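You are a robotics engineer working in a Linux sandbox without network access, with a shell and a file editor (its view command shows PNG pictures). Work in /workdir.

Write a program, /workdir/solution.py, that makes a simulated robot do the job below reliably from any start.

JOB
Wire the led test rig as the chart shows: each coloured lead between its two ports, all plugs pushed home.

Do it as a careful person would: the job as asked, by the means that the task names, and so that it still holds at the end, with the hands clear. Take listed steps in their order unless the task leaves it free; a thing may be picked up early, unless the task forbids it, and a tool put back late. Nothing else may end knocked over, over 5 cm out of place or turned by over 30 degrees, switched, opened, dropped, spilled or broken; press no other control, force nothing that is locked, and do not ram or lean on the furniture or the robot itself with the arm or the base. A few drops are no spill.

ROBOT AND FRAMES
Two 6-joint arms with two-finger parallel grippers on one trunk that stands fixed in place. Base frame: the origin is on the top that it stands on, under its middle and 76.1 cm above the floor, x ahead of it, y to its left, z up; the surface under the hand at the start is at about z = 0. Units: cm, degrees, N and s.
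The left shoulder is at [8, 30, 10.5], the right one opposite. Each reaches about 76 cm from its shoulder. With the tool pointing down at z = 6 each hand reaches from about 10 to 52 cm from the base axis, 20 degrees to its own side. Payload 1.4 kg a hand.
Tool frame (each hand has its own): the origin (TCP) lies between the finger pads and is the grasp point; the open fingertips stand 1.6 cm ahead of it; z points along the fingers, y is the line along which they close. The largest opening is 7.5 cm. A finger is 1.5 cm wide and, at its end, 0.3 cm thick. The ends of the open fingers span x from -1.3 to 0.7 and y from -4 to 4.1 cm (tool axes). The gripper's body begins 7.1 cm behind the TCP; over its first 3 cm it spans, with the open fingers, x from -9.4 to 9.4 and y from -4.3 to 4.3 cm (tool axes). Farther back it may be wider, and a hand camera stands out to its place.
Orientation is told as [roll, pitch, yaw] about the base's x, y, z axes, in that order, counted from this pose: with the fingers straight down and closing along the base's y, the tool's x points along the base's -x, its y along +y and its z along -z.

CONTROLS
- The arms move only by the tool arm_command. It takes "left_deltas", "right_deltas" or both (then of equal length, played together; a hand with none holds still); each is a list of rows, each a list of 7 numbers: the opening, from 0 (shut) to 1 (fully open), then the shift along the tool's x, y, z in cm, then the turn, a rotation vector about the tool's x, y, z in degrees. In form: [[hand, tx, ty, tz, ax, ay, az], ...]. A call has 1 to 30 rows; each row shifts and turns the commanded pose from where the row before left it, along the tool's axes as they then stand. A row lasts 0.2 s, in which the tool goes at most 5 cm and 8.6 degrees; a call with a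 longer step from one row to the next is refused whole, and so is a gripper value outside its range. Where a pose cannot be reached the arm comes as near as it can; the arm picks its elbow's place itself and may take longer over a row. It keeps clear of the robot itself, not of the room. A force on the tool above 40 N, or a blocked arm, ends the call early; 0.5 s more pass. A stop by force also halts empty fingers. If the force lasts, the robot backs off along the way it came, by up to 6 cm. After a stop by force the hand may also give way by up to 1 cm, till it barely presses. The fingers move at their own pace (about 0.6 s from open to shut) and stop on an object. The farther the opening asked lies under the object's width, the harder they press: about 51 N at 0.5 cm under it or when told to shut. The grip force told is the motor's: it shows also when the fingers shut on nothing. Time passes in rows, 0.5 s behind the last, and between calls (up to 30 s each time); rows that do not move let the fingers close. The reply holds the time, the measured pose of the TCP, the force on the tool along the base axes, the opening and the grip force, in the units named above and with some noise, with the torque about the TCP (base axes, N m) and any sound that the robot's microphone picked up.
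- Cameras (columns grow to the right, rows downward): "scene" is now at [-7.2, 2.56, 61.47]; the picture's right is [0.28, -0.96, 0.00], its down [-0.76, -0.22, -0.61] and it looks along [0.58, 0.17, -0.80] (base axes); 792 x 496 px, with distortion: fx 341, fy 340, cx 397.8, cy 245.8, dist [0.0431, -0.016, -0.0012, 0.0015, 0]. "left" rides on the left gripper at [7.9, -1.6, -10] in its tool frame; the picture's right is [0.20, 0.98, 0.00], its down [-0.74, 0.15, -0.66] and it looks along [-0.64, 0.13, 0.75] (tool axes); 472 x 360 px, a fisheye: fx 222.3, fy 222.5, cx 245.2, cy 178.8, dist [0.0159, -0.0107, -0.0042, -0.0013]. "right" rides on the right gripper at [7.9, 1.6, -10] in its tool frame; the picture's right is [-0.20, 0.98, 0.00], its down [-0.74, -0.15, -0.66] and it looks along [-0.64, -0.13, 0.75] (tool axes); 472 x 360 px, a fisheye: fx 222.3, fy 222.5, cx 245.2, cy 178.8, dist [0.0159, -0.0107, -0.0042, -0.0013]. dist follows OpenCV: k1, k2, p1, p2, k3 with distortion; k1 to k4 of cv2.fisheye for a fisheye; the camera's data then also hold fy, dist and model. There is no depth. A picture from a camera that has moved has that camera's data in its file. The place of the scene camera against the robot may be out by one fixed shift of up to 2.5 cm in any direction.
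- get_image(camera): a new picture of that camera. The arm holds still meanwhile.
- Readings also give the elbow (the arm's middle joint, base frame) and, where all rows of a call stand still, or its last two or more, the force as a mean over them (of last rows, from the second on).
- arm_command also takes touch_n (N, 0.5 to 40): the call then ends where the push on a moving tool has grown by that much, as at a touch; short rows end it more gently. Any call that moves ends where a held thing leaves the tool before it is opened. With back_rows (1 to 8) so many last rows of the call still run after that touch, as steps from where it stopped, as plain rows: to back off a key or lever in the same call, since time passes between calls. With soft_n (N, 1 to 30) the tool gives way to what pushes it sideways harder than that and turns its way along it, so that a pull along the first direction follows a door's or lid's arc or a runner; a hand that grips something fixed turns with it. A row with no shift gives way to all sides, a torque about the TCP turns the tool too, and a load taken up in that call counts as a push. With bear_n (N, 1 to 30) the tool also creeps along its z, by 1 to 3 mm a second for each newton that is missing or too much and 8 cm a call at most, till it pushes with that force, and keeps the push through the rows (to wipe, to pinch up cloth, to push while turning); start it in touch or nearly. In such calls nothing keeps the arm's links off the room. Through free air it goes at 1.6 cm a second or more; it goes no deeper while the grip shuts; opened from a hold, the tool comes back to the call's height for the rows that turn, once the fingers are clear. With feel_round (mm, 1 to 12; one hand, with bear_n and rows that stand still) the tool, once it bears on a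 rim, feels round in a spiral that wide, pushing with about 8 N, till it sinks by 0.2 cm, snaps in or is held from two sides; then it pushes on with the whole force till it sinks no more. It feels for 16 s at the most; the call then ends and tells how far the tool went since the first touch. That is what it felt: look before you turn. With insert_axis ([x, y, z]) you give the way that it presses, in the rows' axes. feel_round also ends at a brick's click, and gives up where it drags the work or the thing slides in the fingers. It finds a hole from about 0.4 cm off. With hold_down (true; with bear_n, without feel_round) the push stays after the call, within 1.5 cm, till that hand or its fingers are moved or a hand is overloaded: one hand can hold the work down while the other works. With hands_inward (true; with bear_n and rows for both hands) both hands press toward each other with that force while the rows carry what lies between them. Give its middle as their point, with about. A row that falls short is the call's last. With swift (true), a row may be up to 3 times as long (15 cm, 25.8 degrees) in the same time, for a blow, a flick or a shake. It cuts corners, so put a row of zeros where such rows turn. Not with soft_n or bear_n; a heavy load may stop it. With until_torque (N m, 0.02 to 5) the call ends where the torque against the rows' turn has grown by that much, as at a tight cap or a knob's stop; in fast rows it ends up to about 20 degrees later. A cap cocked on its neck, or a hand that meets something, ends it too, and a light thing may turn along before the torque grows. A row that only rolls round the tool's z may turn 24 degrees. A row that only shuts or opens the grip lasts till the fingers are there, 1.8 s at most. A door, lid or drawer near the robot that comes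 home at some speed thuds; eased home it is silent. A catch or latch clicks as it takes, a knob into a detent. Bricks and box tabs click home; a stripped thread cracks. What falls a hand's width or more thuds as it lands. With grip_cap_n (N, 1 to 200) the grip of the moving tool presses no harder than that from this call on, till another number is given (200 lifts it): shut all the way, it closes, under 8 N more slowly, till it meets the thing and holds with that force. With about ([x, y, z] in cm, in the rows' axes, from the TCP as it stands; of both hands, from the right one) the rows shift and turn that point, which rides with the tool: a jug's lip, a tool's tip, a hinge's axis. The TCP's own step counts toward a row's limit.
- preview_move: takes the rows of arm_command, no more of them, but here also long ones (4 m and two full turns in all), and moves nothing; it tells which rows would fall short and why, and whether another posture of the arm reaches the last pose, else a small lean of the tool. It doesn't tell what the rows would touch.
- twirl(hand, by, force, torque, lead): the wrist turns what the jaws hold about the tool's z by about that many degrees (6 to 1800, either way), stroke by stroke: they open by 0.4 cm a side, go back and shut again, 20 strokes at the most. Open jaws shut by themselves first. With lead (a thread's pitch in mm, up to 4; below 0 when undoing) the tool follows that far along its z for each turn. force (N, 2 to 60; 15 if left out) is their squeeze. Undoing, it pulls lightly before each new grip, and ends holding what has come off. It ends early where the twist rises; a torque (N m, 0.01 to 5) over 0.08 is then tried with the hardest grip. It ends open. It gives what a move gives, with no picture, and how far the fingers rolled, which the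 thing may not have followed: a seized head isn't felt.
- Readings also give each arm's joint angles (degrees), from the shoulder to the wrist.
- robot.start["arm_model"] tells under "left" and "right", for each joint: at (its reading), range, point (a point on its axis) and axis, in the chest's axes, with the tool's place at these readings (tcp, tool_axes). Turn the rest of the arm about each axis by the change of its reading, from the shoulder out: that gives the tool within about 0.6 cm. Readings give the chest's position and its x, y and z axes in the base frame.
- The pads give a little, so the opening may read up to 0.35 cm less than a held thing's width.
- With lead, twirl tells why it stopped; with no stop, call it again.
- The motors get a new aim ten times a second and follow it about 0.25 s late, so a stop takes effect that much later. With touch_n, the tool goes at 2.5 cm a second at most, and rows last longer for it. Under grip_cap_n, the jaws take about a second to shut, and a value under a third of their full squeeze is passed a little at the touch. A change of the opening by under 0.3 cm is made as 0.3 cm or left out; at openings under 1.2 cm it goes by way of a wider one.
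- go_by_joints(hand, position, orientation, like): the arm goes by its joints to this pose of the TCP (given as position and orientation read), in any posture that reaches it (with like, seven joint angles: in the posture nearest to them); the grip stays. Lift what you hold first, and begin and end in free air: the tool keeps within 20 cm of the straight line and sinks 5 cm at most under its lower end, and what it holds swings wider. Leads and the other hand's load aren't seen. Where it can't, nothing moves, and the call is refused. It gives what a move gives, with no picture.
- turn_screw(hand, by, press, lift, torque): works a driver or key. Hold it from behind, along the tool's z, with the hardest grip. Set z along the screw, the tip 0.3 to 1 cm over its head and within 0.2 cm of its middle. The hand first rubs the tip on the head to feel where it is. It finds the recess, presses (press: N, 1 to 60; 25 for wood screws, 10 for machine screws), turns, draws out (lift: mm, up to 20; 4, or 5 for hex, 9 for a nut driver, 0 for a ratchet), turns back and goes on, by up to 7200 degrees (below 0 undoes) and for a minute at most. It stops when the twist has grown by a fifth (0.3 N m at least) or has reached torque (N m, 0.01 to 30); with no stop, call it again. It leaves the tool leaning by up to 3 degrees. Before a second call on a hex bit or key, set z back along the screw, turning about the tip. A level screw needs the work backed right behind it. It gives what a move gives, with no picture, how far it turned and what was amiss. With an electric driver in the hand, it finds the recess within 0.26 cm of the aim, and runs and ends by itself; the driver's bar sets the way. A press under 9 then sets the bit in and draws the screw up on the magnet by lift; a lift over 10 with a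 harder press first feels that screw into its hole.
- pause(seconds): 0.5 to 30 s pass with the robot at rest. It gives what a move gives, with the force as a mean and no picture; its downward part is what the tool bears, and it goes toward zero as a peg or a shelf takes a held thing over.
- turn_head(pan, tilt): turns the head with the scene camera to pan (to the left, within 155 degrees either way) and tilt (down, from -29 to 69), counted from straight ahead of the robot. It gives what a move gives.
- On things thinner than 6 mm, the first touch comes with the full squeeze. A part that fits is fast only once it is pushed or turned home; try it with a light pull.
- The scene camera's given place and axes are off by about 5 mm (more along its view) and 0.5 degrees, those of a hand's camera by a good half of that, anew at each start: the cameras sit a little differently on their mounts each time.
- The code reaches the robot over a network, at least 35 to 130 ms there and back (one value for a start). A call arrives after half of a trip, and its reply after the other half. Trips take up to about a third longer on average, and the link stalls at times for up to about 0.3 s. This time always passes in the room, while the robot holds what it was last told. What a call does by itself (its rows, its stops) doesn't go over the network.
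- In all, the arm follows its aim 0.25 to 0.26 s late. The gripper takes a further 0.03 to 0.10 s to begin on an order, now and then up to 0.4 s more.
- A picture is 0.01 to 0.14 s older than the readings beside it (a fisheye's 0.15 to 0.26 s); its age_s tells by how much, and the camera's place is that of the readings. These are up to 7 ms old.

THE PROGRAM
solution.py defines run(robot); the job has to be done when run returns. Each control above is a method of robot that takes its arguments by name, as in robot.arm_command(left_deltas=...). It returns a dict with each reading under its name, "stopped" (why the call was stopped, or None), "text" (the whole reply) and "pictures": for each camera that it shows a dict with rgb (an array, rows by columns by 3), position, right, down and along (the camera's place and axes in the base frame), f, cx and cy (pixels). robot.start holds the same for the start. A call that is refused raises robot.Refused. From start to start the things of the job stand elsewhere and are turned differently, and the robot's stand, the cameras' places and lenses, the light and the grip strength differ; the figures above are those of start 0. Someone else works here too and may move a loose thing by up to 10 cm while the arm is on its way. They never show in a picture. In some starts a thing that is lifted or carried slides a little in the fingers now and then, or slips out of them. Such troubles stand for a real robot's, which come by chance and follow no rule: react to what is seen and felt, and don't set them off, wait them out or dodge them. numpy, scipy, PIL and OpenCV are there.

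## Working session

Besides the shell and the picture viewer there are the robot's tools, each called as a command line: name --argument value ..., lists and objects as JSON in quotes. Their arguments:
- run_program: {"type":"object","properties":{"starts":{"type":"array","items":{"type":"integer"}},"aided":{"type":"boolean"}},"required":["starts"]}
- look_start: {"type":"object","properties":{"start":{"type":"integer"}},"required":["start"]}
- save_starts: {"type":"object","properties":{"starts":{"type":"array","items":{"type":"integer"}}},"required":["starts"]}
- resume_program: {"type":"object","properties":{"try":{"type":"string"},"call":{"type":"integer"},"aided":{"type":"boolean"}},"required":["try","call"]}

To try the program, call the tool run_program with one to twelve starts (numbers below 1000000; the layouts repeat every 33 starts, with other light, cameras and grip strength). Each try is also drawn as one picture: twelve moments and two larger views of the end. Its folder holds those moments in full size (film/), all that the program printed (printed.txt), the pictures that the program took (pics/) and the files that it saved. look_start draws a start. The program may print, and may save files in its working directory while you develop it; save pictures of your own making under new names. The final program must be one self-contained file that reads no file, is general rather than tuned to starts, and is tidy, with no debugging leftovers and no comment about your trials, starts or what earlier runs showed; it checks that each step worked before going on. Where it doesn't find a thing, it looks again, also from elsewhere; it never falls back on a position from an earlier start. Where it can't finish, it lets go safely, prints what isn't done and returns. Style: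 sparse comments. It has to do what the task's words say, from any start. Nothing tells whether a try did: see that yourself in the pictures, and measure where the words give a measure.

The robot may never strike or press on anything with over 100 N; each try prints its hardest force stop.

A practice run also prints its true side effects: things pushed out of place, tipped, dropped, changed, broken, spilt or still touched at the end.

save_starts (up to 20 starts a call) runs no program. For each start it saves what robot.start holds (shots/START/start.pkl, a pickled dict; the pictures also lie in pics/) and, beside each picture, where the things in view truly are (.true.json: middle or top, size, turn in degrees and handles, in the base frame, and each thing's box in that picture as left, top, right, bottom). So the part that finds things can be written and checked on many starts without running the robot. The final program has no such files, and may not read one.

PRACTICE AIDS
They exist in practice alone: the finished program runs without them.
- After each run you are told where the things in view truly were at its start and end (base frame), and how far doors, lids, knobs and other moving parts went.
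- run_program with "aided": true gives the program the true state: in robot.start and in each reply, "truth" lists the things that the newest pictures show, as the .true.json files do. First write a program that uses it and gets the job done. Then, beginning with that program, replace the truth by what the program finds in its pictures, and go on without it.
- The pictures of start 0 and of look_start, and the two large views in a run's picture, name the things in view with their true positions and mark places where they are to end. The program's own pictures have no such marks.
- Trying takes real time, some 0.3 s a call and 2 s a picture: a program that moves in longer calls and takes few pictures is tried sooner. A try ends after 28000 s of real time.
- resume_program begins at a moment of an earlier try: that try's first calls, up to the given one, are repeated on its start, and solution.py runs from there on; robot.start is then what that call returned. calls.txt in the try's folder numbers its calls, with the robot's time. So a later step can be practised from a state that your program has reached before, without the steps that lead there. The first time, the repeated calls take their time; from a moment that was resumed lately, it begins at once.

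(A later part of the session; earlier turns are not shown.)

```bash
cd /workdir && cat src/20_rig.py src/30_face.py src/40_plug.py src/45_fingers.py src/50_hand.py
```

```text
def ring_maps(image):
    """How much each place of a picture with 0.2 cm cells looks like a black ring, and like a red one."""
    light = np.log(image + 8)
    spots = blur(light, 2) - blur(light, 5)
    dark, red = np.clip(-spots[..., 1], -0.3, 0.3), np.clip(spots[..., 0] - spots[..., 1], -0.25, 0.25)
    return dark - np.abs(red), dark + 2 * red


def find_rig(camera):
    """The rig's frame from the scene picture, by the pattern of its ports, and how clear that was."""
    cell = 0.2
    x, y = np.meshgrid(np.arange(30, 60, cell), np.arange(-55, 55, cell), indexing="ij")
    maps = ring_maps(camera.sample(np.dstack([x, y, 0 * x + PORT_Z])))
    best = (-np.inf, None)
    for yaw in np.arange(-12, 12.1, 0.5):
        score = 0
        for offset, is_red in zip(np.outer(PORT_Y, turn([0, 0, yaw])[:2, 1]) / cell, PORT_RED):
            shift = np.float32([[1, 0, offset[1]], [0, 1, offset[0]]])
            score = score + cv2.warpAffine(maps[int(is_red)], shift, x.shape[::-1],
                                           flags=cv2.WARP_INVERSE_MAP | cv2.INTER_LINEAR)
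        i = np.unravel_index(score.argmax(), score.shape)
        if score[i] > best[0]:
            best = (score[i], frame([x[i], y[i], 0], turn([0, 0, yaw])))
    return best[1], best[0]




def slide(eye, points):
    """How points of the face shift in y and z, per cm and degree that the camera is nudged."""
    ray = points - eye
    v = np.stack([np.broadcast_to(e, ray.shape) for e in np.eye(3)] + [np.radians(np.cross(e, ray)) for e in np.eye(3)], -1)
    return v[..., 1:, :] - (ray[..., 1:] / ray[..., :1])[..., None] * v[..., :1, :]


def search_ports(camera, spread):
    """A rough pose of a hand camera, from the row of red and black rings alone."""
    cell, rng = 0.2, np.random.default_rng(0)
    y, z = np.meshgrid(np.arange(-45, 45, cell), np.arange(-6, 14, cell))
    for scale in (1, 0.3):
        maps = ring_maps(camera.sample(np.dstack([0 * y, y, z])))
        seen = np.flatnonzero(np.abs(PORT_Y - camera.T[1, 3]) < -1.1 * camera.T[0, 3])
        shift = slide(camera.T[:3, 3], PORTS)
        steps = rng.normal(size=(150000, 6)) * scale
        for jitter in (0.2, 0.1, 0.05, 0.02):
            score = -0.02 * np.sum(steps ** 2, 1)
            for i in seen:
                u, v = np.rint((PORTS[i, 1:] - steps * spread @ shift[i].T - [y[0, 0], z[0, 0]]) / cell).astype(int).T
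                score += maps[int(PORT_RED[i])][v.clip(0, y.shape[0] - 1), u.clip(0, y.shape[1] - 1)]
            best = steps[np.argsort(-score)[:200]]
            steps = np.vstack([best, np.repeat(best, 100, 0) + rng.normal(size=(20000, 6)) * jitter * scale])
        camera = camera.at(nudged(camera.T, best[0] * spread))
    return camera


def match(patch, window):
    """The patch's offset from the window's middle in rows and columns, and the share of the contrast that it explains."""
    fit = spread = 0
    for want, have in zip(cv2.split(patch), cv2.split(window - window.mean((0, 1)))):
        want = want - want.mean()
        sums, squares = (cv2.matchTemplate(image, np.ones_like(want), cv2.TM_CCORR) for image in (have, have * have))
        fit = fit + cv2.matchTemplate(have, want, cv2.TM_CCORR) ** 2 / (np.sum(want * want) + 1)
        spread = spread + squares - sums ** 2 / want.size
    share = fit / (spread + 4 * patch.size)
    peak = np.unravel_index(share.argmax(), share.shape)
    offset = np.zeros(2)
    for axis, (line, i) in enumerate(zip((share[:, peak[1]], share[peak[0]]), peak)):
        if 0 < i < len(line) - 1:
            offset[axis] = i - len(line) // 2 + (line[i - 1] - line[i + 1]) / (2 * (line[i - 1] - 2 * line[i] + line[i + 1]) - 1e-9)
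        elif len(line) > 1:
            return offset, 0.0
    return offset, share[peak]


class Face:
    """The front of the boxes as a flat picture, against which a hand camera finds its own pose.

    A mark is a patch of it: y, z, half its width and height, and whether it tells y and z."""

    CELL = 0.1
    Y, Z = np.arange(39, -39, -CELL), np.arange(12.5, -3.5, -CELL)

    def __init__(self):
        y, z = np.meshgrid(self.Y, self.Z)
        self.points = np.dstack([0 * y, y, z])
        ring = RING - np.hypot(np.abs(y[..., None] - PORT_Y).min(-1), z - PORT_Z)
        box = np.max([np.minimum(left - y, y - right) for left, right in BOX_SIDES], 0)
        shape = sum(np.clip(d / self.CELL + 0.5, 0, 1) for d in (ring, box))
        self.picture = blur(np.float32(np.dstack([100 * shape] * 3)), 0.8)
        self.rings = [(y, PORT_Z, 1.1, 1.1, 1, 1) for y in PORT_Y]
        self.marks = [(y, z, 0.4, 0.8, 1, 0) for y in BOX_SIDES.ravel() for z in (1.4, 3.1, 4.8, 6.5, 8.2)]

    def learn(self, cameras):
        """Takes each stretch of the face, with its lettering, from the picture that sees it most squarely."""
        shares = np.array([np.exp(-np.abs(self.Y - c.T[1, 3]) / 0.7) for c in cameras])
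        self.picture = blur(np.float32(sum(c.sample(self.points) * s[:, None] for c, s in zip(cameras, shares / shares.sum(0)))), 0.7)
        self.marks = [(y, PORT_Z + 2.1, 1.6, 1.0, 1, 1) for y in PORT_Y] + [(y, 0.1, 1.2, 0.4, 0, 1) for y in PORT_Y]
        self.marks += [(y + d, PORT_Z + 4.5, 1.2, 0.8, 1, 1) for y in BOX_SIDES.mean(1) for d in (-2, 0, 2)]

    def offsets(self, camera, reach, hidden):
        """Each mark that is seen: its place, how far off it shows in y and z, and how sure that is."""
        seen, eye, found = blur(camera.sample(self.points), 0.7), camera.T[:3, 3], []
        for y, z, wide, high, tells_y, tells_z in [m for i, m in enumerate(self.rings) if i not in hidden] + self.marks:
            ray = np.array([0, y, z]) - eye
            blurred = np.linalg.norm(ray) / unit(ray)[0] / camera.f[0]
            if unit(ray)[0] > 0.45:
                sizes = np.array([self.Y[0] - y, self.Z[0] - z, wide, high, reach * tells_y, reach * tells_z])
                u, v, w, h, a, b = np.rint(sizes / self.CELL).astype(int)
                patch = self.picture[v - h:v + h + 1, u - w:u + w + 1]
                offset, share = match(patch, seen[v - h - b:v + h + b + 1, u - w - a:u + w + a + 1])
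                if share > 0.6:
                    doubt = (blurred * (0.15 + 1.0 * (1 - share)) + 0.005) * (1 if tells_y and tells_z else 3)
                    found.append([0, y, z, *(-offset[::-1] * self.CELL), tells_y / doubt, tells_z / doubt])
        return np.split(np.reshape(found, (-1, 7)), [3, 5], 1)

    def align(self, camera, prior, spread, hidden=(), reaches=(1.5, 0.5, 0.3)):
        """The camera where its picture fits the face, and how many marks agree."""
        for reach in reaches:
            points, offsets, sureness = self.offsets(camera, reach, hidden)
            A, step = slide(camera.T[:3, 3], points), np.zeros(6)
            for slack in reach * 0.6 ** np.arange(12):
                misses = offsets + A @ step
                weights = sureness ** 2 / (1 + (slack * sureness) ** 2)
                weights /= (1 + np.sum(weights * misses ** 2, 1, keepdims=True) / 9) ** 2
                H = np.einsum("nia,ni,nib->ab", A, weights, A) + np.diag(spread ** -2.0)
                step = np.linalg.solve(H, gap(camera.T, prior) / spread ** 2 - np.einsum("nia,ni->a", A, weights * offsets))
            camera = camera.at(nudged(camera.T, step))
        return camera, int(np.sum((np.abs(misses * sureness).max(1) < 3) & (sureness.min(1) > 0)))


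def plug_axis(plugs):
    """A plug, or a piece of its cable, is told as x, y, z of its middle, its heading and its rise."""
    heading, rise = np.radians(plugs[..., 3]), np.radians(plugs[..., 4])
    return np.stack([np.cos(heading) * np.cos(rise), np.sin(heading) * np.cos(rise), np.sin(rise)], -1)


def plug_frame(plug):
    return frame(plug[:3], turn([0, 0, plug[3]]) @ turn([0, -plug[4], 0]))


def along_plug(plugs, distances):
    return plugs[:, None, :3] + np.array(distances)[:, None] * plug_axis(plugs)[:, None]


def flat(plug):
    return np.array([plug[0], plug[1], BODY, plug[3], 0])


def seated(port):
    return np.array([-FRONT, PORT_Y[port], PORT_Z, 0, 0])


def outline(eye, plugs):
    """Points round the outline of each plug's body as seen from the eye, and the outward directions there."""
    centre, axis = plugs[:, None, :3], plug_axis(plugs)[:, None]
    toward = eye - centre
    toward = toward - np.sum(toward * axis, -1, keepdims=True) * axis
    distance = np.linalg.norm(toward, axis=-1, keepdims=True)
    edge = np.arccos(np.minimum(BODY / distance, 0.95))
    front, rear, side = np.linspace(-0.75, 0.75, 6), np.array([-0.8, -0.6, -0.4, 0.4, 0.6, 0.8]), np.repeat([-1, 1], 5)
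    angle = np.concatenate([edge * side[:, None], edge * front[:, None], np.pi + (np.pi - edge) * rear[:, None]], 1)
    along = np.r_[np.tile(np.linspace(BACK + 0.2, FRONT - 0.2, 5), 2), FRONT + 0 * front, BACK + 0 * rear][:, None]
    radial = np.cos(angle) * toward / distance + np.sin(angle) * np.cross(axis, toward / distance)
    points = centre + along * axis + BODY * radial
    tangent = np.where((np.arange(len(along)) < len(side))[:, None], axis, np.cross(axis, radial))
    outward = unit(np.cross(tangent, points - eye))
    return points, outward * np.sign(np.sum(outward * (points - centre), -1, keepdims=True))


def climb(score, starts, spread, rounds=7):
    """The best place near the starts, by ever finer random steps."""
    rng = np.random.default_rng(0)
    best = np.atleast_2d(starts)
    for n in range(rounds):
        tried = np.vstack([best, best[rng.integers(len(best), size=500)] + rng.normal(size=(500, len(spread))) * spread * 0.62 ** n])
        scores = score(tried, n)
        best = tried[np.argsort(-scores)[:12]]
    return best.mean(0), scores.max()


class View:
    """A placed picture with, for each pixel, how much it looks like each lead and like the bare table."""

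    def __init__(self, camera):
        self.camera, self.eye = camera, camera.T[:3, 3]
        x, y = np.meshgrid(np.arange(-25, -1, 0.5), np.arange(-36, 36, 0.5))
        table = camera.sample(np.dstack([x, y, 0 * x])).reshape(-1, 3)
        white = np.median(table[table.min(1) >= 0.7 * np.percentile(table.min(1), 99)], 0) + 1
        hue, saturation, value = cv2.split(cv2.cvtColor(blur(camera.rgb, 0.6) / white, cv2.COLOR_RGB2HSV))
        vivid = saturation * value / (value + 0.05)
        self.bare = np.clip((0.4 - saturation) / 0.15, 0, 1) * np.clip((value - 0.35) / 0.2, 0, 1)
        self.like = {colour: np.clip(vivid / 0.6, 0, 1.2) * np.exp(-(((hue - middle + 180) % 360 - 180) / width) ** 4)
                     for colour, (middle, width) in HUES.items()}
        self.like["black"] = np.clip(np.log(0.8 / (value + 0.02)) / 1.5, 0, 1.3) * np.clip((0.6 - vivid) / 0.25, 0, 1)

    def shows(self, colour, points):
        return self.camera.sample(points, self.like[colour])

    def in_port(self, port):
        return self.shows(PORT_COLOUR[port], along_plug(seated(port)[None], [-0.8, -0.3, 0.2])).mean()

    def rear(self, port):
        """The rear end of a plug in this port as a flat picture, a row for each mm outward."""
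        x, y = np.meshgrid(np.arange(-1.1, -4.45, -0.1), np.linspace(-0.8, 0.8, 17), indexing="ij")
        return 255 * self.shows(PORT_COLOUR[port], PORTS[port] + np.dstack([x, y, 0 * x]))

    def contrast(self, colour, plugs, reach):
        """How clearly the colour falls off across each point of the plugs' outlines."""
        points, outward = outline(self.eye, plugs)
        step = outward * np.linalg.norm(points - self.eye, axis=-1, keepdims=True) * reach / self.camera.f[0]
        return self.shows(colour, points - step) - self.shows(colour, points + step)

    def ridge(self, colour, pieces):
        """How clearly a cable shows at each of these pieces."""
        points = along_plug(pieces, [-STEP / 3, STEP / 3]) * [1, 1, 0] + [0, 0, 0.25]
        across = 0.7 * np.cross(plug_axis(pieces), [0, 0, 1])[:, None]
        middle, left, right = (self.shows(colour, points + side * across).mean(1) for side in (0, 1, -1))
        return middle - (left + right) / 2

    def fit_plug(self, colour, guess, doubt):
        """The plug on the table near the guess whose outline fits best, and how well; doubt is along and across it."""
        def plugs(steps):
            moved = guess + np.c_[steps[:, :3] @ turn([0, 0, guess[3]]).T, steps[:, 3:]]
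            moved[:, 2] = BODY + FRONT * np.abs(plug_axis(moved)[:, 2])
            return moved

        def score(steps, n):
            far = np.sum((steps / (doubt + 1e-9)) ** 2, 1)
            return self.contrast(colour, plugs(steps), max(3.0 * 0.7 ** n, 1.0)).mean(1) - 0.01 * far
        step, clear = climb(score, np.zeros(5), doubt)
        return plugs(step[None])[0], clear

    def fit_cable(self, colour, guess):
        """The piece of cable beside the guess that shows best, and how clearly."""
        aside = np.linspace(-1, 1, 21)
        pieces = guess + np.outer(aside, np.r_[plug_frame(guess)[:3, 1], 0, 0])
        clear = self.ridge(colour, pieces) - 0.1 * aside ** 2
        return pieces[clear.argmax()], clear.max()

    def follow(self, colour, plug, steps):
        """The likeliest ways of a cable from this plug backward, a piece for each STEP, and their scores up to each piece."""
        paths = (flat(plug) - np.outer([0, STEP, 2 * STEP], np.r_[plug_axis(flat(plug)), 0, 0]))[None]
        scores, bends = np.zeros((1, 3)), np.linspace(-30, 30, 9)
        for _ in range(steps):
            parent, bend = np.repeat(np.arange(len(paths)), len(bends)), np.tile(bends, len(paths))
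            pieces = paths[parent, -1] + np.outer(bend, [0, 0, 0, 1, 0])
            pieces[:, :3] -= STEP * unit(plug_axis(pieces) + plug_axis(paths[parent, -1]))
            fresh = (pieces[:, 0] < -1) & (np.linalg.norm(paths[parent, :-2, :2] - pieces[:, None, :2], axis=-1).min(1) > STEP)
            total = scores[parent, -1] + np.clip(self.ridge(colour, pieces), 0, 0.4) * fresh - 0.07 - (bend / 50) ** 2
            order = np.argsort(-total)
            cells = np.rint(pieces[order] / [0.2, 0.2, 1, 10, 1])
            keep = order[np.sort(np.unique(cells, axis=0, return_index=True)[1])[:150]]
            paths = np.concatenate([paths[parent[keep]], pieces[keep, None]], 1)
            scores = np.c_[scores[parent[keep]], total[keep]]
        return paths, scores

    def trace(self, colour, plug, steps=16):
        """The lead from this plug backward, as far as it shows."""
        paths, scores = self.follow(colour, plug, steps)
        best, last = np.unravel_index(scores.argmax(), scores.shape)
        return paths[best, :max(last + 1, 3)]

    def far_end(self, colour, port):
        """Where the lead from this port ends, as far as it shows, told as the plug that would lie there."""
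        ray = seated(port)[:3] - [1, 0, 0] - self.eye
        path = self.trace(colour, np.r_[self.eye - ray * self.eye[2] / ray[2], 0, 0], 52)
        return np.r_[path[-3, :3], path[-3, 3] % 360 - 180, 0] if len(path) * STEP > 0.7 * CABLE else None

    def find_plugs(self, colour):
        """What may be a plug of this colour on the table, the clearest first: a thick body with a cable at one end only."""
        around = np.array([[2.2 * np.cos(a), 2.2 * np.sin(a), -BODY] for a in np.radians(np.arange(0, 360, 15))])

        def score(plugs, n):
            edges = np.minimum(self.contrast(colour, plugs, max(2.0 * 0.8 ** n, 1.2)), 0.5)
            return (edges.mean(1) + 0.5 * np.min([part.mean(1) for part in np.split(edges, [5, 10, 16], 1)], 0)
                    + 0.3 * np.minimum(self.shows(colour, along_plug(plugs, [-0.8, 0, 0.8])), 0.8).mean(1))

        x, y = np.meshgrid(np.arange(-31, -0.5, 0.2), np.arange(3 - BENCH_SIDE, BENCH_SIDE - 3, 0.2))
        solid = cv2.morphologyEx(self.shows(colour, np.dstack([x, y, 0 * x + BODY])), cv2.MORPH_OPEN, np.ones((4, 4)))
        solid = blur(cv2.morphologyEx(solid, cv2.MORPH_TOPHAT, np.ones((15, 15))), 2)
        peaks = np.argwhere((solid == cv2.dilate(solid, np.ones((7, 7)))) & (solid > 0.2))
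        found = []
        for i, j in sorted(peaks, key=lambda p: -solid[tuple(p)])[:30]:
            starts = np.array([[x[i, j], y[i, j], BODY, heading, 0] for heading in range(-90, 90, 15)])
            plug, clear = climb(score, starts, np.array([0.5, 0.5, 0, 10, 0]), 5)
            ways = np.array([plug, np.r_[along_plug(plug[None], [FRONT + BACK])[0, 0], plug[3] % 360 - 180, 0]])
            cable = (np.array([self.follow(colour, way, 9)[1].max() / 9 for way in ways]) + 0.05 * plug_axis(ways)[:, 0]
                     + 0.3 * np.minimum(self.shows(colour, along_plug(ways, [-1.9, -2.4, -2.9])), 0.6).mean(1))
            plug = ways[cable.argmax()]
            clear += 0.6 * np.ptp(cable) - max(0.5 - self.camera.sample(plug[:3] + around, self.bare).mean(), 0)
            if along_plug(plug[None], [BACK, TIP])[..., 0].max() < 0.8 and abs(plug[1]) < BENCH_SIDE - 4:
                found.append((plug, clear))
        found.sort(key=lambda f: -f[1])
        spines = along_plug(np.reshape([plug for plug, _ in found], (-1, 5)), np.arange(-3, 3.1, 0.5))
        return [f for i, f in enumerate(found) if np.all(np.linalg.norm(spines[:i] - f[0][:3], axis=-1) > 0.9)]

    def things(self, colours, own=None):
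        """An image of the leads of these colours; own is a colour and a traced part of its lead that is left out."""
        image = np.zeros_like(self.bare)
        for colour in colours:
            part = cv2.morphologyEx(self.like[colour], cv2.MORPH_TOPHAT, np.ones((15, 15)))
            if own and own[0] == colour:
                scale = self.camera.f[0] / np.linalg.norm(own[1][0, :3] - self.eye)
                for line, width in ((along_plug(own[1][:1], [BACK, FRONT])[0], 2.1), (own[1][:, :3] - [0, 0, 0.4], 1.3)):
                    cv2.polylines(part, [np.int32(self.camera.pixels(line) * 8)], False, 0, int(width * scale), shift=3)
            image = np.maximum(image, part)
        return image


OUTER_EDGE = np.array([(0.77, 5.7, -4.27), (0.81, 4.41, -1.21), (0.59, 4.08, 1.73)])
INNER_EDGE = np.array([(-2.55, 3.75, -1.27), (-0.77, 3.75, 1.06), (0.03, 3.75, 1.73)])
OPENING = 2.2
HAND_LINES = np.array([[(-0.8, 1.5, 1.1), (-5.4, 1.8, -5)], [(-0.8, 0, 1.1), (-5.4, 0, -5)], [(0.6, 1.5, 1.7), (0.8, 1.9, -1.2)],
                       [(0.8, 1.9, -1.2), (0.8, 4.3, -7.1)], [(-9.4, 4.3, -7.1), (9.4, 4.3, -7.1)]])
HAND_POINTS = np.vstack([np.linspace(a, b, 15) * [1, side, 1] for a, b in HAND_LINES for side in (1, -1)])


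def clearance(pose, filled):
    """How much room the gripper leaves to the boxes and to the plugs in them, on the hand's way down to this pose."""
    x, y, z = apply(pose @ tool_frame([0, 0, 0], TILT), HAND_POINTS).T
    room = np.max([-x, z - BOX_HEIGHT, np.abs(y) - BOX_SIDES.max()], 0)
    for port in filled:
        room = np.minimum(room, np.maximum(np.hypot(np.minimum(x + 3.1, 0), y - PORT_Y[port]), z - PORT_Z) - BODY)
    return room.min()


def finger_fit(cameras, shifts, reach):
    """How well the edges of the open fingers show, with the cameras shifted so in the tool's frame."""
    total = 0
    for edge, out in ((OUTER_EDGE, 1), (INNER_EDGE, -1)):
        line = np.vstack([np.linspace(a, b, 6) for a, b in zip(edge, edge[1:])])
        for side in (1, -1):
            points, step = line * [1, side, 1] - shifts[:, None], np.array([0, out * side * reach, 0])
            for camera in cameras:
                light = blur(camera.rgb.mean(2), 0.6)
                inner, outer = camera.sample(points - step, light), camera.sample(points + step, light)
                total = total + (outer - inner).mean(1) / light.std()
    return total / len(cameras) / 4


def find_mount(cameras):
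    """Where a hand camera sits in the tool's frame, from pictures of its open fingers."""
    shift, _ = climb(lambda shifts, n: finger_fit(cameras, shifts, max(0.3 * 0.7 ** n, 0.06)), np.zeros(3), np.full(3, 0.3), 9)
    return frame(shift) @ cameras[0].T


class Hand:
    """An arm with its camera. Its poses are true ones in the rig frame: level at the working tilt, x ahead.

    The readings are off by what each joint is off; that is learned from every look at the boxes."""

    LEVEL = inv(tool_frame([0, 0, 0], TILT))
    DOUBT = np.r_[0.7, 0.7, 0.7, 3, 3, 3, 1.5, 1.5, 0.3, 0.4, 0.3, 0.3, 0.3]
    NOISE = np.r_[0.2, 0.12, 0.12, 0.3, 0.5, 0.5]

    def __init__(self, arm, rig, face, filled):
        self.arm, self.rig, self.face, self.filled = arm, rig, face, filled
        self.mount = inv(self.LEVEL) @ arm.mount
        self.normal, self.sum = np.diag(self.DOUBT ** -2.0), np.zeros(len(self.DOUBT))
        self.last = (arm.q, np.zeros(6))

    def causes(self, q):
        """How joint offsets, the rig's true place and the camera's seat show in the tool's pose."""
        T, J = self.arm.forward(q)
        A = np.c_[J, np.zeros((6, 7))]
        A[:3, 6:9], A[5, 9], A[:3, 10:] = np.eye(3), 1, T[:3, :3]
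        A[:3, 9] = np.radians(np.cross([0, 0, 1], T[:3, 3] - self.rig[:3, 3]))
        return A

    def error(self, q):
        recent = self.last[1] * np.exp(-np.sum((q - self.last[0]) ** 2) / 25 ** 2)
        return self.causes(q) @ np.linalg.solve(self.normal, self.sum) + recent

    @property
    def pose(self):
        return inv(self.rig) @ nudged(self.arm.pose, self.error(self.arm.q)) @ self.LEVEL

    def reading(self, pose):
        """The tool's pose as it will be read when the hand is at this one."""
        T = self.rig @ pose @ inv(self.LEVEL)
        return nudged(T, -self.error(self.arm.solve(T, self.arm.zero)))

    def go(self, *poses, **how):
        self.arm.move(*map(self.reading, poses), **how)

    def travel(self, pose):
        self.arm.travel(self.reading(pose), self.rig[1, 3])

    def reaches(self, *poses):
        return min(self.arm.margin(self.reading(pose), self.rig[1, 3]) for pose in poses)

    def hides(self, eye, point):
        """Whether the gripper, its camera or the shoulder stands on the line from the eye to the point."""
        parts = np.vstack([apply(self.pose @ inv(self.LEVEL), [[0, 0, -2], [0, 0, -9], [5, 0, -9], [9, 0, -10]]),
                           apply(inv(self.rig), self.arm.points[1] * [1, 1, 0.6])]) - eye
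        sizes, beside = np.array([3, 6, 4, 4, 12]), np.linalg.norm(np.cross(parts, unit(point - eye)), axis=1)
        return np.any((beside < sizes) & (np.linalg.norm(parts, axis=1) > 2 * sizes))

    def snap(self):
        side = self.arm.side
        return Camera(self.arm.robot.get_image(camera=side)["pictures"][side]).at(self.pose @ self.mount)

    def seat(self, cameras):
        """Finds how the camera sits on the hand, from pictures of the open fingers."""
        self.mount = inv(self.LEVEL) @ find_mount([c.at(self.arm.mount) for c in cameras])

    def correct(self, camera, q):
        """Learns from a picture whose true pose is known, taken at these joint angles."""
        A = self.causes(q)
        error = gap(self.arm.forward(q)[0], self.rig @ camera.T @ inv(self.mount) @ inv(self.LEVEL))
        weighed = A.T / self.NOISE ** 2 * (1 if np.abs(q - self.last[0]).max() > 3 or not self.sum.any() else 0.1)
        self.normal, self.sum = self.normal + weighed @ A, self.sum + weighed @ error
        self.last = (q, error - A @ np.linalg.solve(self.normal, self.sum))

    def look(self, *hidden):
        """A new picture, placed by the boxes if enough marks on them agree."""
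        guess, spread = self.snap(), np.array([0.7, 0.7, 0.7, 1.5, 1.5, 1.5])
        best = (0, guess)
        for y, z in ((0, 0), (1.5, 0), (-1.5, 0), (0, 1.5), (0, -1.5)):
            camera, marks = self.face.align(guess.at(frame([0, y, z]) @ guess.T), guess.T, spread, {*self.filled, *hidden})
            step = np.abs(gap(guess.T @ inv(self.mount), camera.T @ inv(self.mount)))
            if marks > max(best[0], 4) and step[:3].max() < 2.2 and step[3:].max() < 6:
                best = (marks, camera)
            if best[0] >= 8:
                break
        marks, camera = best
        note("marks", marks, hand=self)
        if marks:
            self.correct(camera, self.arm.q)
        return camera
```

```bash
cd /workdir && cat src/52_fitter.py src/55_plan.py
```

```text
GRIP = np.array([1.05, 0, -1.08])
LOW = 2.2


def parked(arm, middle):
    """Out of the scene camera's way, yet clear of the wall beside a bench whose middle is at this y."""
    return tool_frame([27, max(arm.sign * 36.5, middle + 11 - BENCH_SIDE), 18], TILT)


def over(plug, height=0.0, skew=0):
    """The hand's pose for taking a plug or a piece of cable, so much higher and turned against it."""
    return frame(plug[:3] + [0, 0, height], turn([0, 0, plug[3] + skew])) @ frame(-GRIP)


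def flip(skew):
    """Shutting fingers turn what they take into line with them, one way round or the other."""
    return 180 * (abs(skew) > 90)


def raised(pose, height):
    return frame([0, 0, height]) @ pose


class Fitter(Hand):
    """A hand that takes plugs up and sets them into ports; held is the plug's frame in the hand."""

    FREE = np.array([0.3, 0.06, 0.1, 2.0, 1.5, 1.5])
    TOUCHING = np.array([0.08, 0.06, 0.08, 2.0, 1.5, 1.5])
    PUSHES = ((6, 0), (12, 0), (16, 0), (16, 4), (16, 8), (16, -4), (16, -8), (24, -4), (24, 0), (24, 5), (30, 0))
    HOME = 1.4
    SNAG = 14
    held, misses = frame(GRIP), 0

    def park(self):
        arm, middle = self.arm, self.rig[1, 3]
        arm.opening = 0
        arm.travel(parked(arm, middle), middle)
        if arm.stopped:
            arm.move(nudged(arm.pose, np.array([max(34 - arm.pose[0, 3], 0), 0, 5, 0, 0, 0])))
            arm.travel(parked(arm, middle), middle)
        arm.sync()

    def leave(self):
        """Lets go, rises and parks."""
        if self.arm.opening < OPENING:
            self.arm.grip(OPENING)
        here = self.pose
        back = 1.5 * (here[0, 3] > -7)
        self.go(here @ frame([-back / 3, 0, 2.5]), raised(here, max(13.5 - here[2, 3], 3)) @ frame([-back, 0, 0]), pace=2)
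        self.park()

    def within_reach(self, step):
        """As much of this step from where the hand stands as the arm has room for."""
        step = np.array(step)
        return next((share * step for share in (1, 0.6, 0.3) if self.reaches(self.pose @ frame(share * step)) > 0), 0 * step)

    def bear(self, point, force):
        """From now on this point of the hand presses with this force."""
        self.arm.load = self.arm.strain(apply(self.LEVEL, point), self.rig[:3, :3] @ force)

    @property
    def headroom(self):
        """How high the shut fingers keep over a thing: higher after misses, lest they shove it aside as they open."""
        return LOW + 0.3 * min(self.misses, 2)

    def hover(self, thing, skew, entry):
        """A look at the thing from above the place where the fingers will come down."""
        self.travel(over(thing, 11, skew) @ frame(entry))
        self.go(over(thing, 6, skew) @ frame(entry))
        return View(self.look())

    def descend(self, thing, skew, entry):
        """Goes down at the entry and in under the hanging cables; shut fingers let none in between them."""
        low = over(thing, self.headroom, skew)
        self.go(*[low @ frame(entry + [0, 0, z]) for z in (4, -0.3) if entry.any()], low, pace=2)

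    def sight_plug(self, colour, plug, skew, entry):
        """Brings the hand down over the plug and measures how it lies."""
        view = self.hover(plug, skew, entry)
        plug, clear = view.fit_plug(colour, plug, np.array([0.6, 0.6, 0, 6, 8]))
        note("pick", colour, 6, plug, clear, self.marks, skew, entry, cam=view.camera, plug=plug)
        if clear > 0.12:
            self.descend(flat(plug), skew, entry)
            view = View(self.look())
            plug, clear = view.fit_plug(colour, plug, np.array([0.15, 0.3, 0, 3, 4]))
            note("pick", colour, 2, plug, clear, self.marks, skew, cam=view.camera, plug=plug)
        return flat(plug) if clear > 0.12 else None

    def sight_cable(self, colour, piece, skew, entry):
        view = self.hover(piece, skew, entry)
        piece, clear = view.fit_cable(colour, piece)
        note("cable", colour, piece, clear, self.marks, skew, entry, cam=view.camera)
        if clear < 0.1:
            return None
        self.descend(piece, skew, entry)
        return piece

    def straddle(self, plug, skew, height):
        """Opens the fingers just above the thing and lowers them on both sides of it."""
        above = over(plug, self.headroom - 0.4, skew)
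        self.go(above, pace=2)
        self.arm.settle(self.reading(above), np.zeros(3), np.array([0.3, 0.12, 0.2, 3, 3, 2]), 2)
        self.arm.grip(OPENING)
        self.go(over(plug, height, skew), pace=0.7)

    def measure_hold(self, plug, skew=0):
        """The fingers have set the plug's side and heading; its place along them and its rise are as it lay."""
        self.look()
        held = inv(self.pose) @ plug_frame(plug)
        rise = np.degrees(np.arcsin((held[:3, :3] @ turn([0, 0, skew]))[2, 0]))
        self.held = frame(held[:3, 3] * [1, 0, 1], turn([0, -rise, 0]) @ turn([0, 0, flip(skew)]))
        note("shut", np.r_[self.held[:3, 3], rise], self.arm.width, self.arm.stopped, self.arm.force, cam=self.cam, mount=self.mount)

    def holds(self):
        return 1.0 < self.arm.width < 1.3

    def take_plug(self, plug, skew):
        """The cable often props a plug up: it is pressed flat in a light grip before it is held fast."""
        self.straddle(plug, skew, 0.3)
        self.arm.grip(0, squeeze=3)
        note("light", self.arm.width, self.arm.squeeze, self.pose[2, 3])
        self.bear(GRIP, [0, 0, -9])
        self.arm.glide(self.arm.aims([self.reading(over(plug, -0.1, skew))], 3)[-1], 9)
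        note("flat", self.arm.width, self.arm.force, self.pose[2, 3])
        self.arm.grip(0)
        self.measure_hold(plug, skew)
        self.held[2, 3] = min(self.held[2, 3], GRIP[2])  # as high as it can sit with the fingertips on the table
        self.arm.ease()
        self.misses = 0 if self.holds() else self.misses + 1
        return self.holds()

    def take_cable(self, piece, skew):
        self.straddle(piece, skew, -0.3)
        self.arm.grip(0)
        note("pinch", self.arm.width)
        return self.arm.width < 0.6

    def carry(self, *poses):
        """Stops where the lead catches on something."""
        self.go(*poses, pace=2.5, touch_n=self.SNAG)
        note("carry", self.arm.stopped, self.arm.width, self.arm.force)
        return not self.arm.stopped

    def put(self, low):
        return self.carry(raised(low, max(self.pose[2, 3] - low[2, 3], 1.2)), low)

    def at_port(self, port, depth, y=0.0, z=0.0):
        """The hand's pose with the pin's tip so deep in the port and so far off its middle."""
        return frame(PORTS[port] + [depth - TIP, y, z]) @ inv(self.held)

    @property
    def tip(self):
        return apply(self.held, [TIP, 0, 0])

    def miss(self, port):
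        return apply(self.pose, self.tip) - PORTS[port]

    def aim(self, port, start):
        self.look(port)
        self.go(self.at_port(port, *start), pace=1)
        for _ in range(2):
            self.look(port)
            self.say("aim", port, cam=self.cam, mount=self.mount)
            if np.all(np.abs(self.miss(port) - start) < [0.4, 0.12, 0.2]):
                break
            self.arm.settle(self.reading(self.at_port(port, *start)), apply(self.LEVEL, self.tip), self.FREE, 2)

    def feel(self, port, aside, span, drift):
        """Sets the pin lightly on the ring above the hole and strokes down, allowing for its drift on the way to the ring.

        Tells whether it caught in the hole, and how it drifted this time."""
        arm, start = self.arm, [aside, span] - drift * [0.5, 0.7]
        self.aim(port, (-0.8, *start))
        self.go(self.at_port(port, 0.3, *start), pace=0.3)
        lag, caught = arm.lag.copy(), False
        self.bear(self.tip, [3, 0, 0])
        arm.play([arm.q + arm.lead(0)] * 2)
        self.look(port)
        self.say("touch", port, cam=self.cam, mount=self.mount)
        touch = now = self.miss(port)
        for _ in range(3):
            if now[2] < span - 0.35 or abs(now[1] - aside) > 0.25:
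                arm.trim(self.reading(self.at_port(port, now[0], aside, span)), apply(self.LEVEL, self.tip), self.TOUCHING)
                now = self.miss(port)
                self.say("raise", port)
        for z in np.arange(span - 0.1, -span - 0.35, -0.2):
            arm.trim(self.reading(self.at_port(port, now[0], aside, z)), apply(self.LEVEL, self.tip), self.TOUCHING)
            now = self.miss(port)
            self.say("stroke%.2f" % z, port)
            caught = z < 0 and (now[0] > touch[0] + 0.2 or now[2] > z + 0.3)
            if caught:
                break
        arm.lag, arm.load = lag, np.zeros(6)
        note("felt", caught, start)
        return caught, np.clip(touch[1:] - start, -1.3, 1.3)

    def push(self, port, least, pushes=PUSHES):
        """Pushes along the port's axis till the plug snaps home, unless it goes less far than least.

        A plug that sits askew in the fingers jams, so it is then rocked about its tip."""
        arm, sounds, start = self.arm, self.arm.robot.sounds, self.miss(port)
        snaps, strain = sounds.count("snap"), arm.strain(apply(self.LEVEL, self.tip), self.rig[:3, 0])
        level = self.at_port(port, self.HOME, *start[1:])
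        lead = arm.aims([self.reading(level)], 3)[-1] - arm.solve(self.reading(level), arm.q)
        for force, rise in pushes:
            rest = lead + arm.solve(self.reading(level @ frame(self.tip, turn([0, -rise, 0])) @ frame(-self.tip)), arm.q)
            most = max(f for f in range(force + 1) if np.linalg.norm(gap(arm.pose, arm.forward(rest + f * strain)[0])[:3]) < 17.5)
            arm.play([rest + most * strain] * 2)
            self.say("push%d/%d" % (force, rise), port)
            went, home = self.miss(port) - start, sounds.count("snap") > snaps
            note("lead", arm.stopped, most, home)
            inside = np.abs(went[1:]).max() < 1.2 and (force != 12 or went[0] > least)
            if home or not inside:
                break
        arm.ease()
        self.say("eased", port)
        return home, home or inside

    def insert(self, port):
        """Tells whether the plug is home, and whether it is in the port at all."""
        drift = np.zeros(2)
        for aside, span in ((0, 0.35), (0, 0.45), (0, 0.6), (0.2, 0.6), (-0.2, 0.6)):
            caught, drift = self.feel(port, aside, span, drift)
            if caught and self.holds():
                home, inside = self.push(port, 0.4)
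                if inside:
                    return home, inside
            self.go(frame([-1.5, 0, 0]) @ self.pose, self.at_port(port, -1.8), pace=1)
            if not self.holds():
                break
        return False, False

    def press(self, port, gently):
        """Takes hold of a plug that sits in its port and pushes it; tells whether it snapped home."""
        plug = seated(port) + [-0.4, 0, -0.15, 0, 3]
        self.travel(over(plug, 8))
        self.go(over(plug, 3))
        self.look()
        self.straddle(plug, 0, -0.2)
        self.arm.grip(0)
        self.measure_hold(plug)
        return self.holds() and self.push(port, -1, self.PUSHES[:4 if gently else None])[0]


def course(first, second):
    """Where a lead between these plugs comes to lie, seen from above."""
    plugs = np.array([first, second])
    a, d = along_plug(plugs, [-2.3])[:, 0, :2]
    b, c = [a, d] - plug_axis(plugs)[:, :2] * np.sqrt(max(CABLE ** 2 - (a - d) @ (a - d), 1)) / 1.65
    t = np.linspace(0, 1, 30)[:, None]
    return np.vstack([first[:2], (1 - t) ** 3 * a + 3 * t * (1 - t) * ((1 - t) * b + t * c) + t ** 3 * d, second[:2]])


def cover(curve, plug, width=2.0):
    """How likely a cable along the curve is to be in the way of fingers that take the plug."""
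    return np.exp(-cdist(curve, along_plug(plug[None], [-1.5, -0.5, 0.5])[0, :, :2], "sqeuclidean").min() / width ** 2)


def landing(first, second, port):
    """Where the second plug of a lead is drawn to when the first is put into this port, and how likely it is to tangle."""
    side = np.sign(second[1] - first[1])
    away, ahead, heading = side * (first[1] - PORT_Y[port]), -FRONT - first[0], side * second[3]
    drag = np.array([[-1.2, -0.48, -0.62, -0.09], [0.6, -0.28, 0.13, 0.03], [-15, 4.7, 4, 0.65]])
    x, aside, turned = drag @ [1, min(away, 7), ahead, heading]
    y = PORT_Y[port] + side * min(side * (second[1] - PORT_Y[port]) + aside, 18)
    return np.array([min(x, -TIP), y, BODY, side * np.clip(turned, -40, 90), 0]), np.clip((-away - 2.5) / 2.5, 0, 1.5)


def plan(loose, wired, reachable):
    """The colour, plug and port to begin with, in the order of the loose leads that buries the fewest plugs."""
    hanging = {colour: course(*map(seated, ports)) for colour, ports in CHART.items()}
    lying = {colour: course(*ends) for colour, ends in loose.items()}
    ways = {colour: [] for colour in loose}
    for colour, ends in loose.items():
        for (first, second), (port, last) in itertools.product(itertools.permutations(ends), itertools.permutations(CHART[colour])):
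            drawn, tangle = landing(first, second, port)
            crossed = (second[1] - first[1]) * (PORT_Y[last] - PORT_Y[port]) < 0
            own = (tangle + cover(course(seated(port), drawn)[:12], drawn) + 0.3 * crossed + 0.2 * (drawn[3] / 60) ** 2
                   + 0.5 * (not reachable(first, port)) + 0.4 * (not reachable(drawn, last)))
            hook = abs(PORT_Y[last] - PORT_Y[port]) / 60
            after = {other: 0.7 * (cover(curve, first) + cover(curve, drawn)) + hook * (cdist(curve, lying[colour]).min() < 1)
                     for other, curve in hanging.items()}
            before = {other: cover(curve, first, 1.5) + 0.4 * cover(curve, drawn) for other, curve in lying.items() if other != colour}
            ways[colour].append((own, after, before, first, port))

    @functools.lru_cache(None)
    def best(done):
        return min(((own + sum(after[other] for other in done) + sum(before[other] for other in set(before) - done)
                     + best(done | {colour})[0], (colour, first, port))
                    for colour in loose if colour not in done for own, after, before, first, port in ways[colour]),
                   key=lambda way: way[0], default=(0, None))
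    note("plan", best(frozenset(wired))[0])
    return best(frozenset(wired))[1]


class LooseEnd:
    """A plug on the table, its cable as far as that shows, and what lies and hangs round them."""

    FOOT = np.array(list(itertools.product(np.linspace(-1.2, 0.2, 5), np.linspace(-1.15, 1.15, 7), [-0.2])))
    SHAFT = np.array(list(itertools.product(np.linspace(-3.2, 0.6, 9), (-0.5, 0, 0.5), [0])))

    def __init__(self, view, colour, plug, filled):
        self.view, self.colour, self.plug, self.filled = view, colour, plug, filled
        paths = [view.trace(colour, plug + [0, 0, 0, turned, 0]) for turned in (0, 30, -30)]
        self.path = paths[0] if len(paths[0]) > 8 else max(paths, key=len)
        self.anchors = [along_plug(seated(port)[None], [BACK])[0, 0] for port in CHART[colour] if port in filled]
        loose = {PORT_COLOUR[port] for port in PORT_COLOUR if port not in filled} - {colour if self.anchors else None}
        self.lying = view.things(loose, (colour, self.path))
        self.hanging = view.things({PORT_COLOUR[port] for port in filled}, (colour, self.path))

    def overhead(self, points):
        """How clearly a cable from a port shows over each of these places, and how high it hangs there."""
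        x, y = points[:, 0], points[:, 1]
        z = np.clip(4.9 + 0.25 * x, 0.3, PORT_Z)
        shown = np.max([self.view.camera.sample(np.c_[x, y, z * share], self.hanging) for share in (0.85, 1.1)], 0)
        behind = (np.abs(y[:, None] - PORT_Y[list(self.filled)]) < 0.6).any(1) & (x > -6)
        return np.minimum(np.maximum(shown, behind), 0.6), z

    def crowd(self, piece, skew=0):
        """How clearly something else shows on the table where the fingers would stand."""
        foot = apply(plug_frame(piece + [0, 0, 0, skew, 0]), self.FOOT)
        shown, z = self.overhead(foot)
        return min(max(self.view.camera.sample(foot, self.lying).max(), (shown * (z < 2)).max()), 0.6)

    def entry(self, hand, piece, skew):
        """The cost and the place, in the hand's axes, at which the fingers can come down past the hanging cables."""
        best = (0.6, np.zeros(3))
        for back, aside in itertools.product((0, 1.5, 3, 5), (0, 1, -1, 2, -2, 3, -3)):
            cost, offset = 0.025 * back + 0.05 * abs(aside), np.array([-back, aside, 0])
            if cost < best[0]:
                shown, z = self.overhead(apply(plug_frame(piece + [0, 0, 0, skew, 0]), self.SHAFT + offset))
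                cost += (shown * (z >= 2)).max()
                low = over(piece, LOW, skew) @ frame(offset)
                if cost < best[0] and clearance(low, self.filled) > 0.3 and hand.reaches(low) > 0:
                    best = (cost, offset)
        return best

    def grasps(self):
        """Each way to take the plug or its cable: its cost, the length of lead ahead of it, the piece and the skew."""
        for i, piece in enumerate(self.path[:13 if self.anchors else None]):
            faint = 0 if i == 0 else max(0.25 - self.view.ridge(self.colour, piece[None])[0], 0)
            for skew in (0, 20, -20, 180, 160, -160) if i == 0 else (0, 25, -25, 45, -45, 180, 145, -145) * (i > 2):
                askew = abs(abs(skew) - flip(skew)) / 150 + flip(skew) / 400
                yield 2 * self.crowd(piece, skew) + 3 * faint + 0.03 * i + askew, i * STEP, piece, skew

    def spring(self, spot):
        """How far a plug laid here would spring away: a lead with one end in a port rests with the other splayed beside it."""
        if not self.anchors:
            return abs(spot[3]) / 100 + max(spot[0] + 8, 0) / 4
        aside, back = spot[1] - self.anchors[0][1], -3.5 - spot[0]
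        crossed = aside * (self.plug[1] - self.anchors[0][1]) < -2 * abs(aside)
        return max(4.5 + 0.7 * back - abs(aside), 0) / 6 + abs(np.sign(aside) * min(7 * back, 60) - spot[3]) / 200 + 0.5 * crossed

    def spots(self, piece, length):
        """Each place to draw the plug to by this piece of its lead: its cost, the plug there and the piece there."""
        chord = unit(self.plug[:3] - piece[:3]) if length else plug_axis(piece)
        headings = (0, 35, -35, 85, -85) if length < 4 else piece[3:4]
        for x, y, heading in itertools.product(np.arange(-12, 8, 1.5), range(-10, 11), headings):
            move = np.array([x, y, 0.0])
            there, ahead = np.r_[piece[:3] + move, heading, 0], move @ chord
            aside = move - ahead * chord
            if length < 4:
                spot = np.r_[there[:3] + length * plug_axis(there), heading, 0]
            else:
                spot = self.plug + np.r_[ahead * chord + aside * np.exp(-length / 10), 0, 0]
            slack = min([CABLE - length - np.linalg.norm(there[:3] - anchor) for anchor in self.anchors], default=CABLE)
            if -21 < spot[0] < -5 and np.linalg.norm(spot[:2] - self.plug[:2]) > 2.5 and slack > 2:
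                crossing = self.overhead(np.linspace(piece[:3], there[:3], 20))[0].max()
                roof = self.overhead(apply(plug_frame(spot), self.SHAFT))[0].max()
                effort = 0.02 * abs(ahead) + 0.015 * (1 + length / 4) * (np.linalg.norm(aside) + 2 * max(ahead, 0))
                yield 2 * self.crowd(spot) + 0.6 * (crossing + roof) + effort + self.spring(spot), spot, there
```

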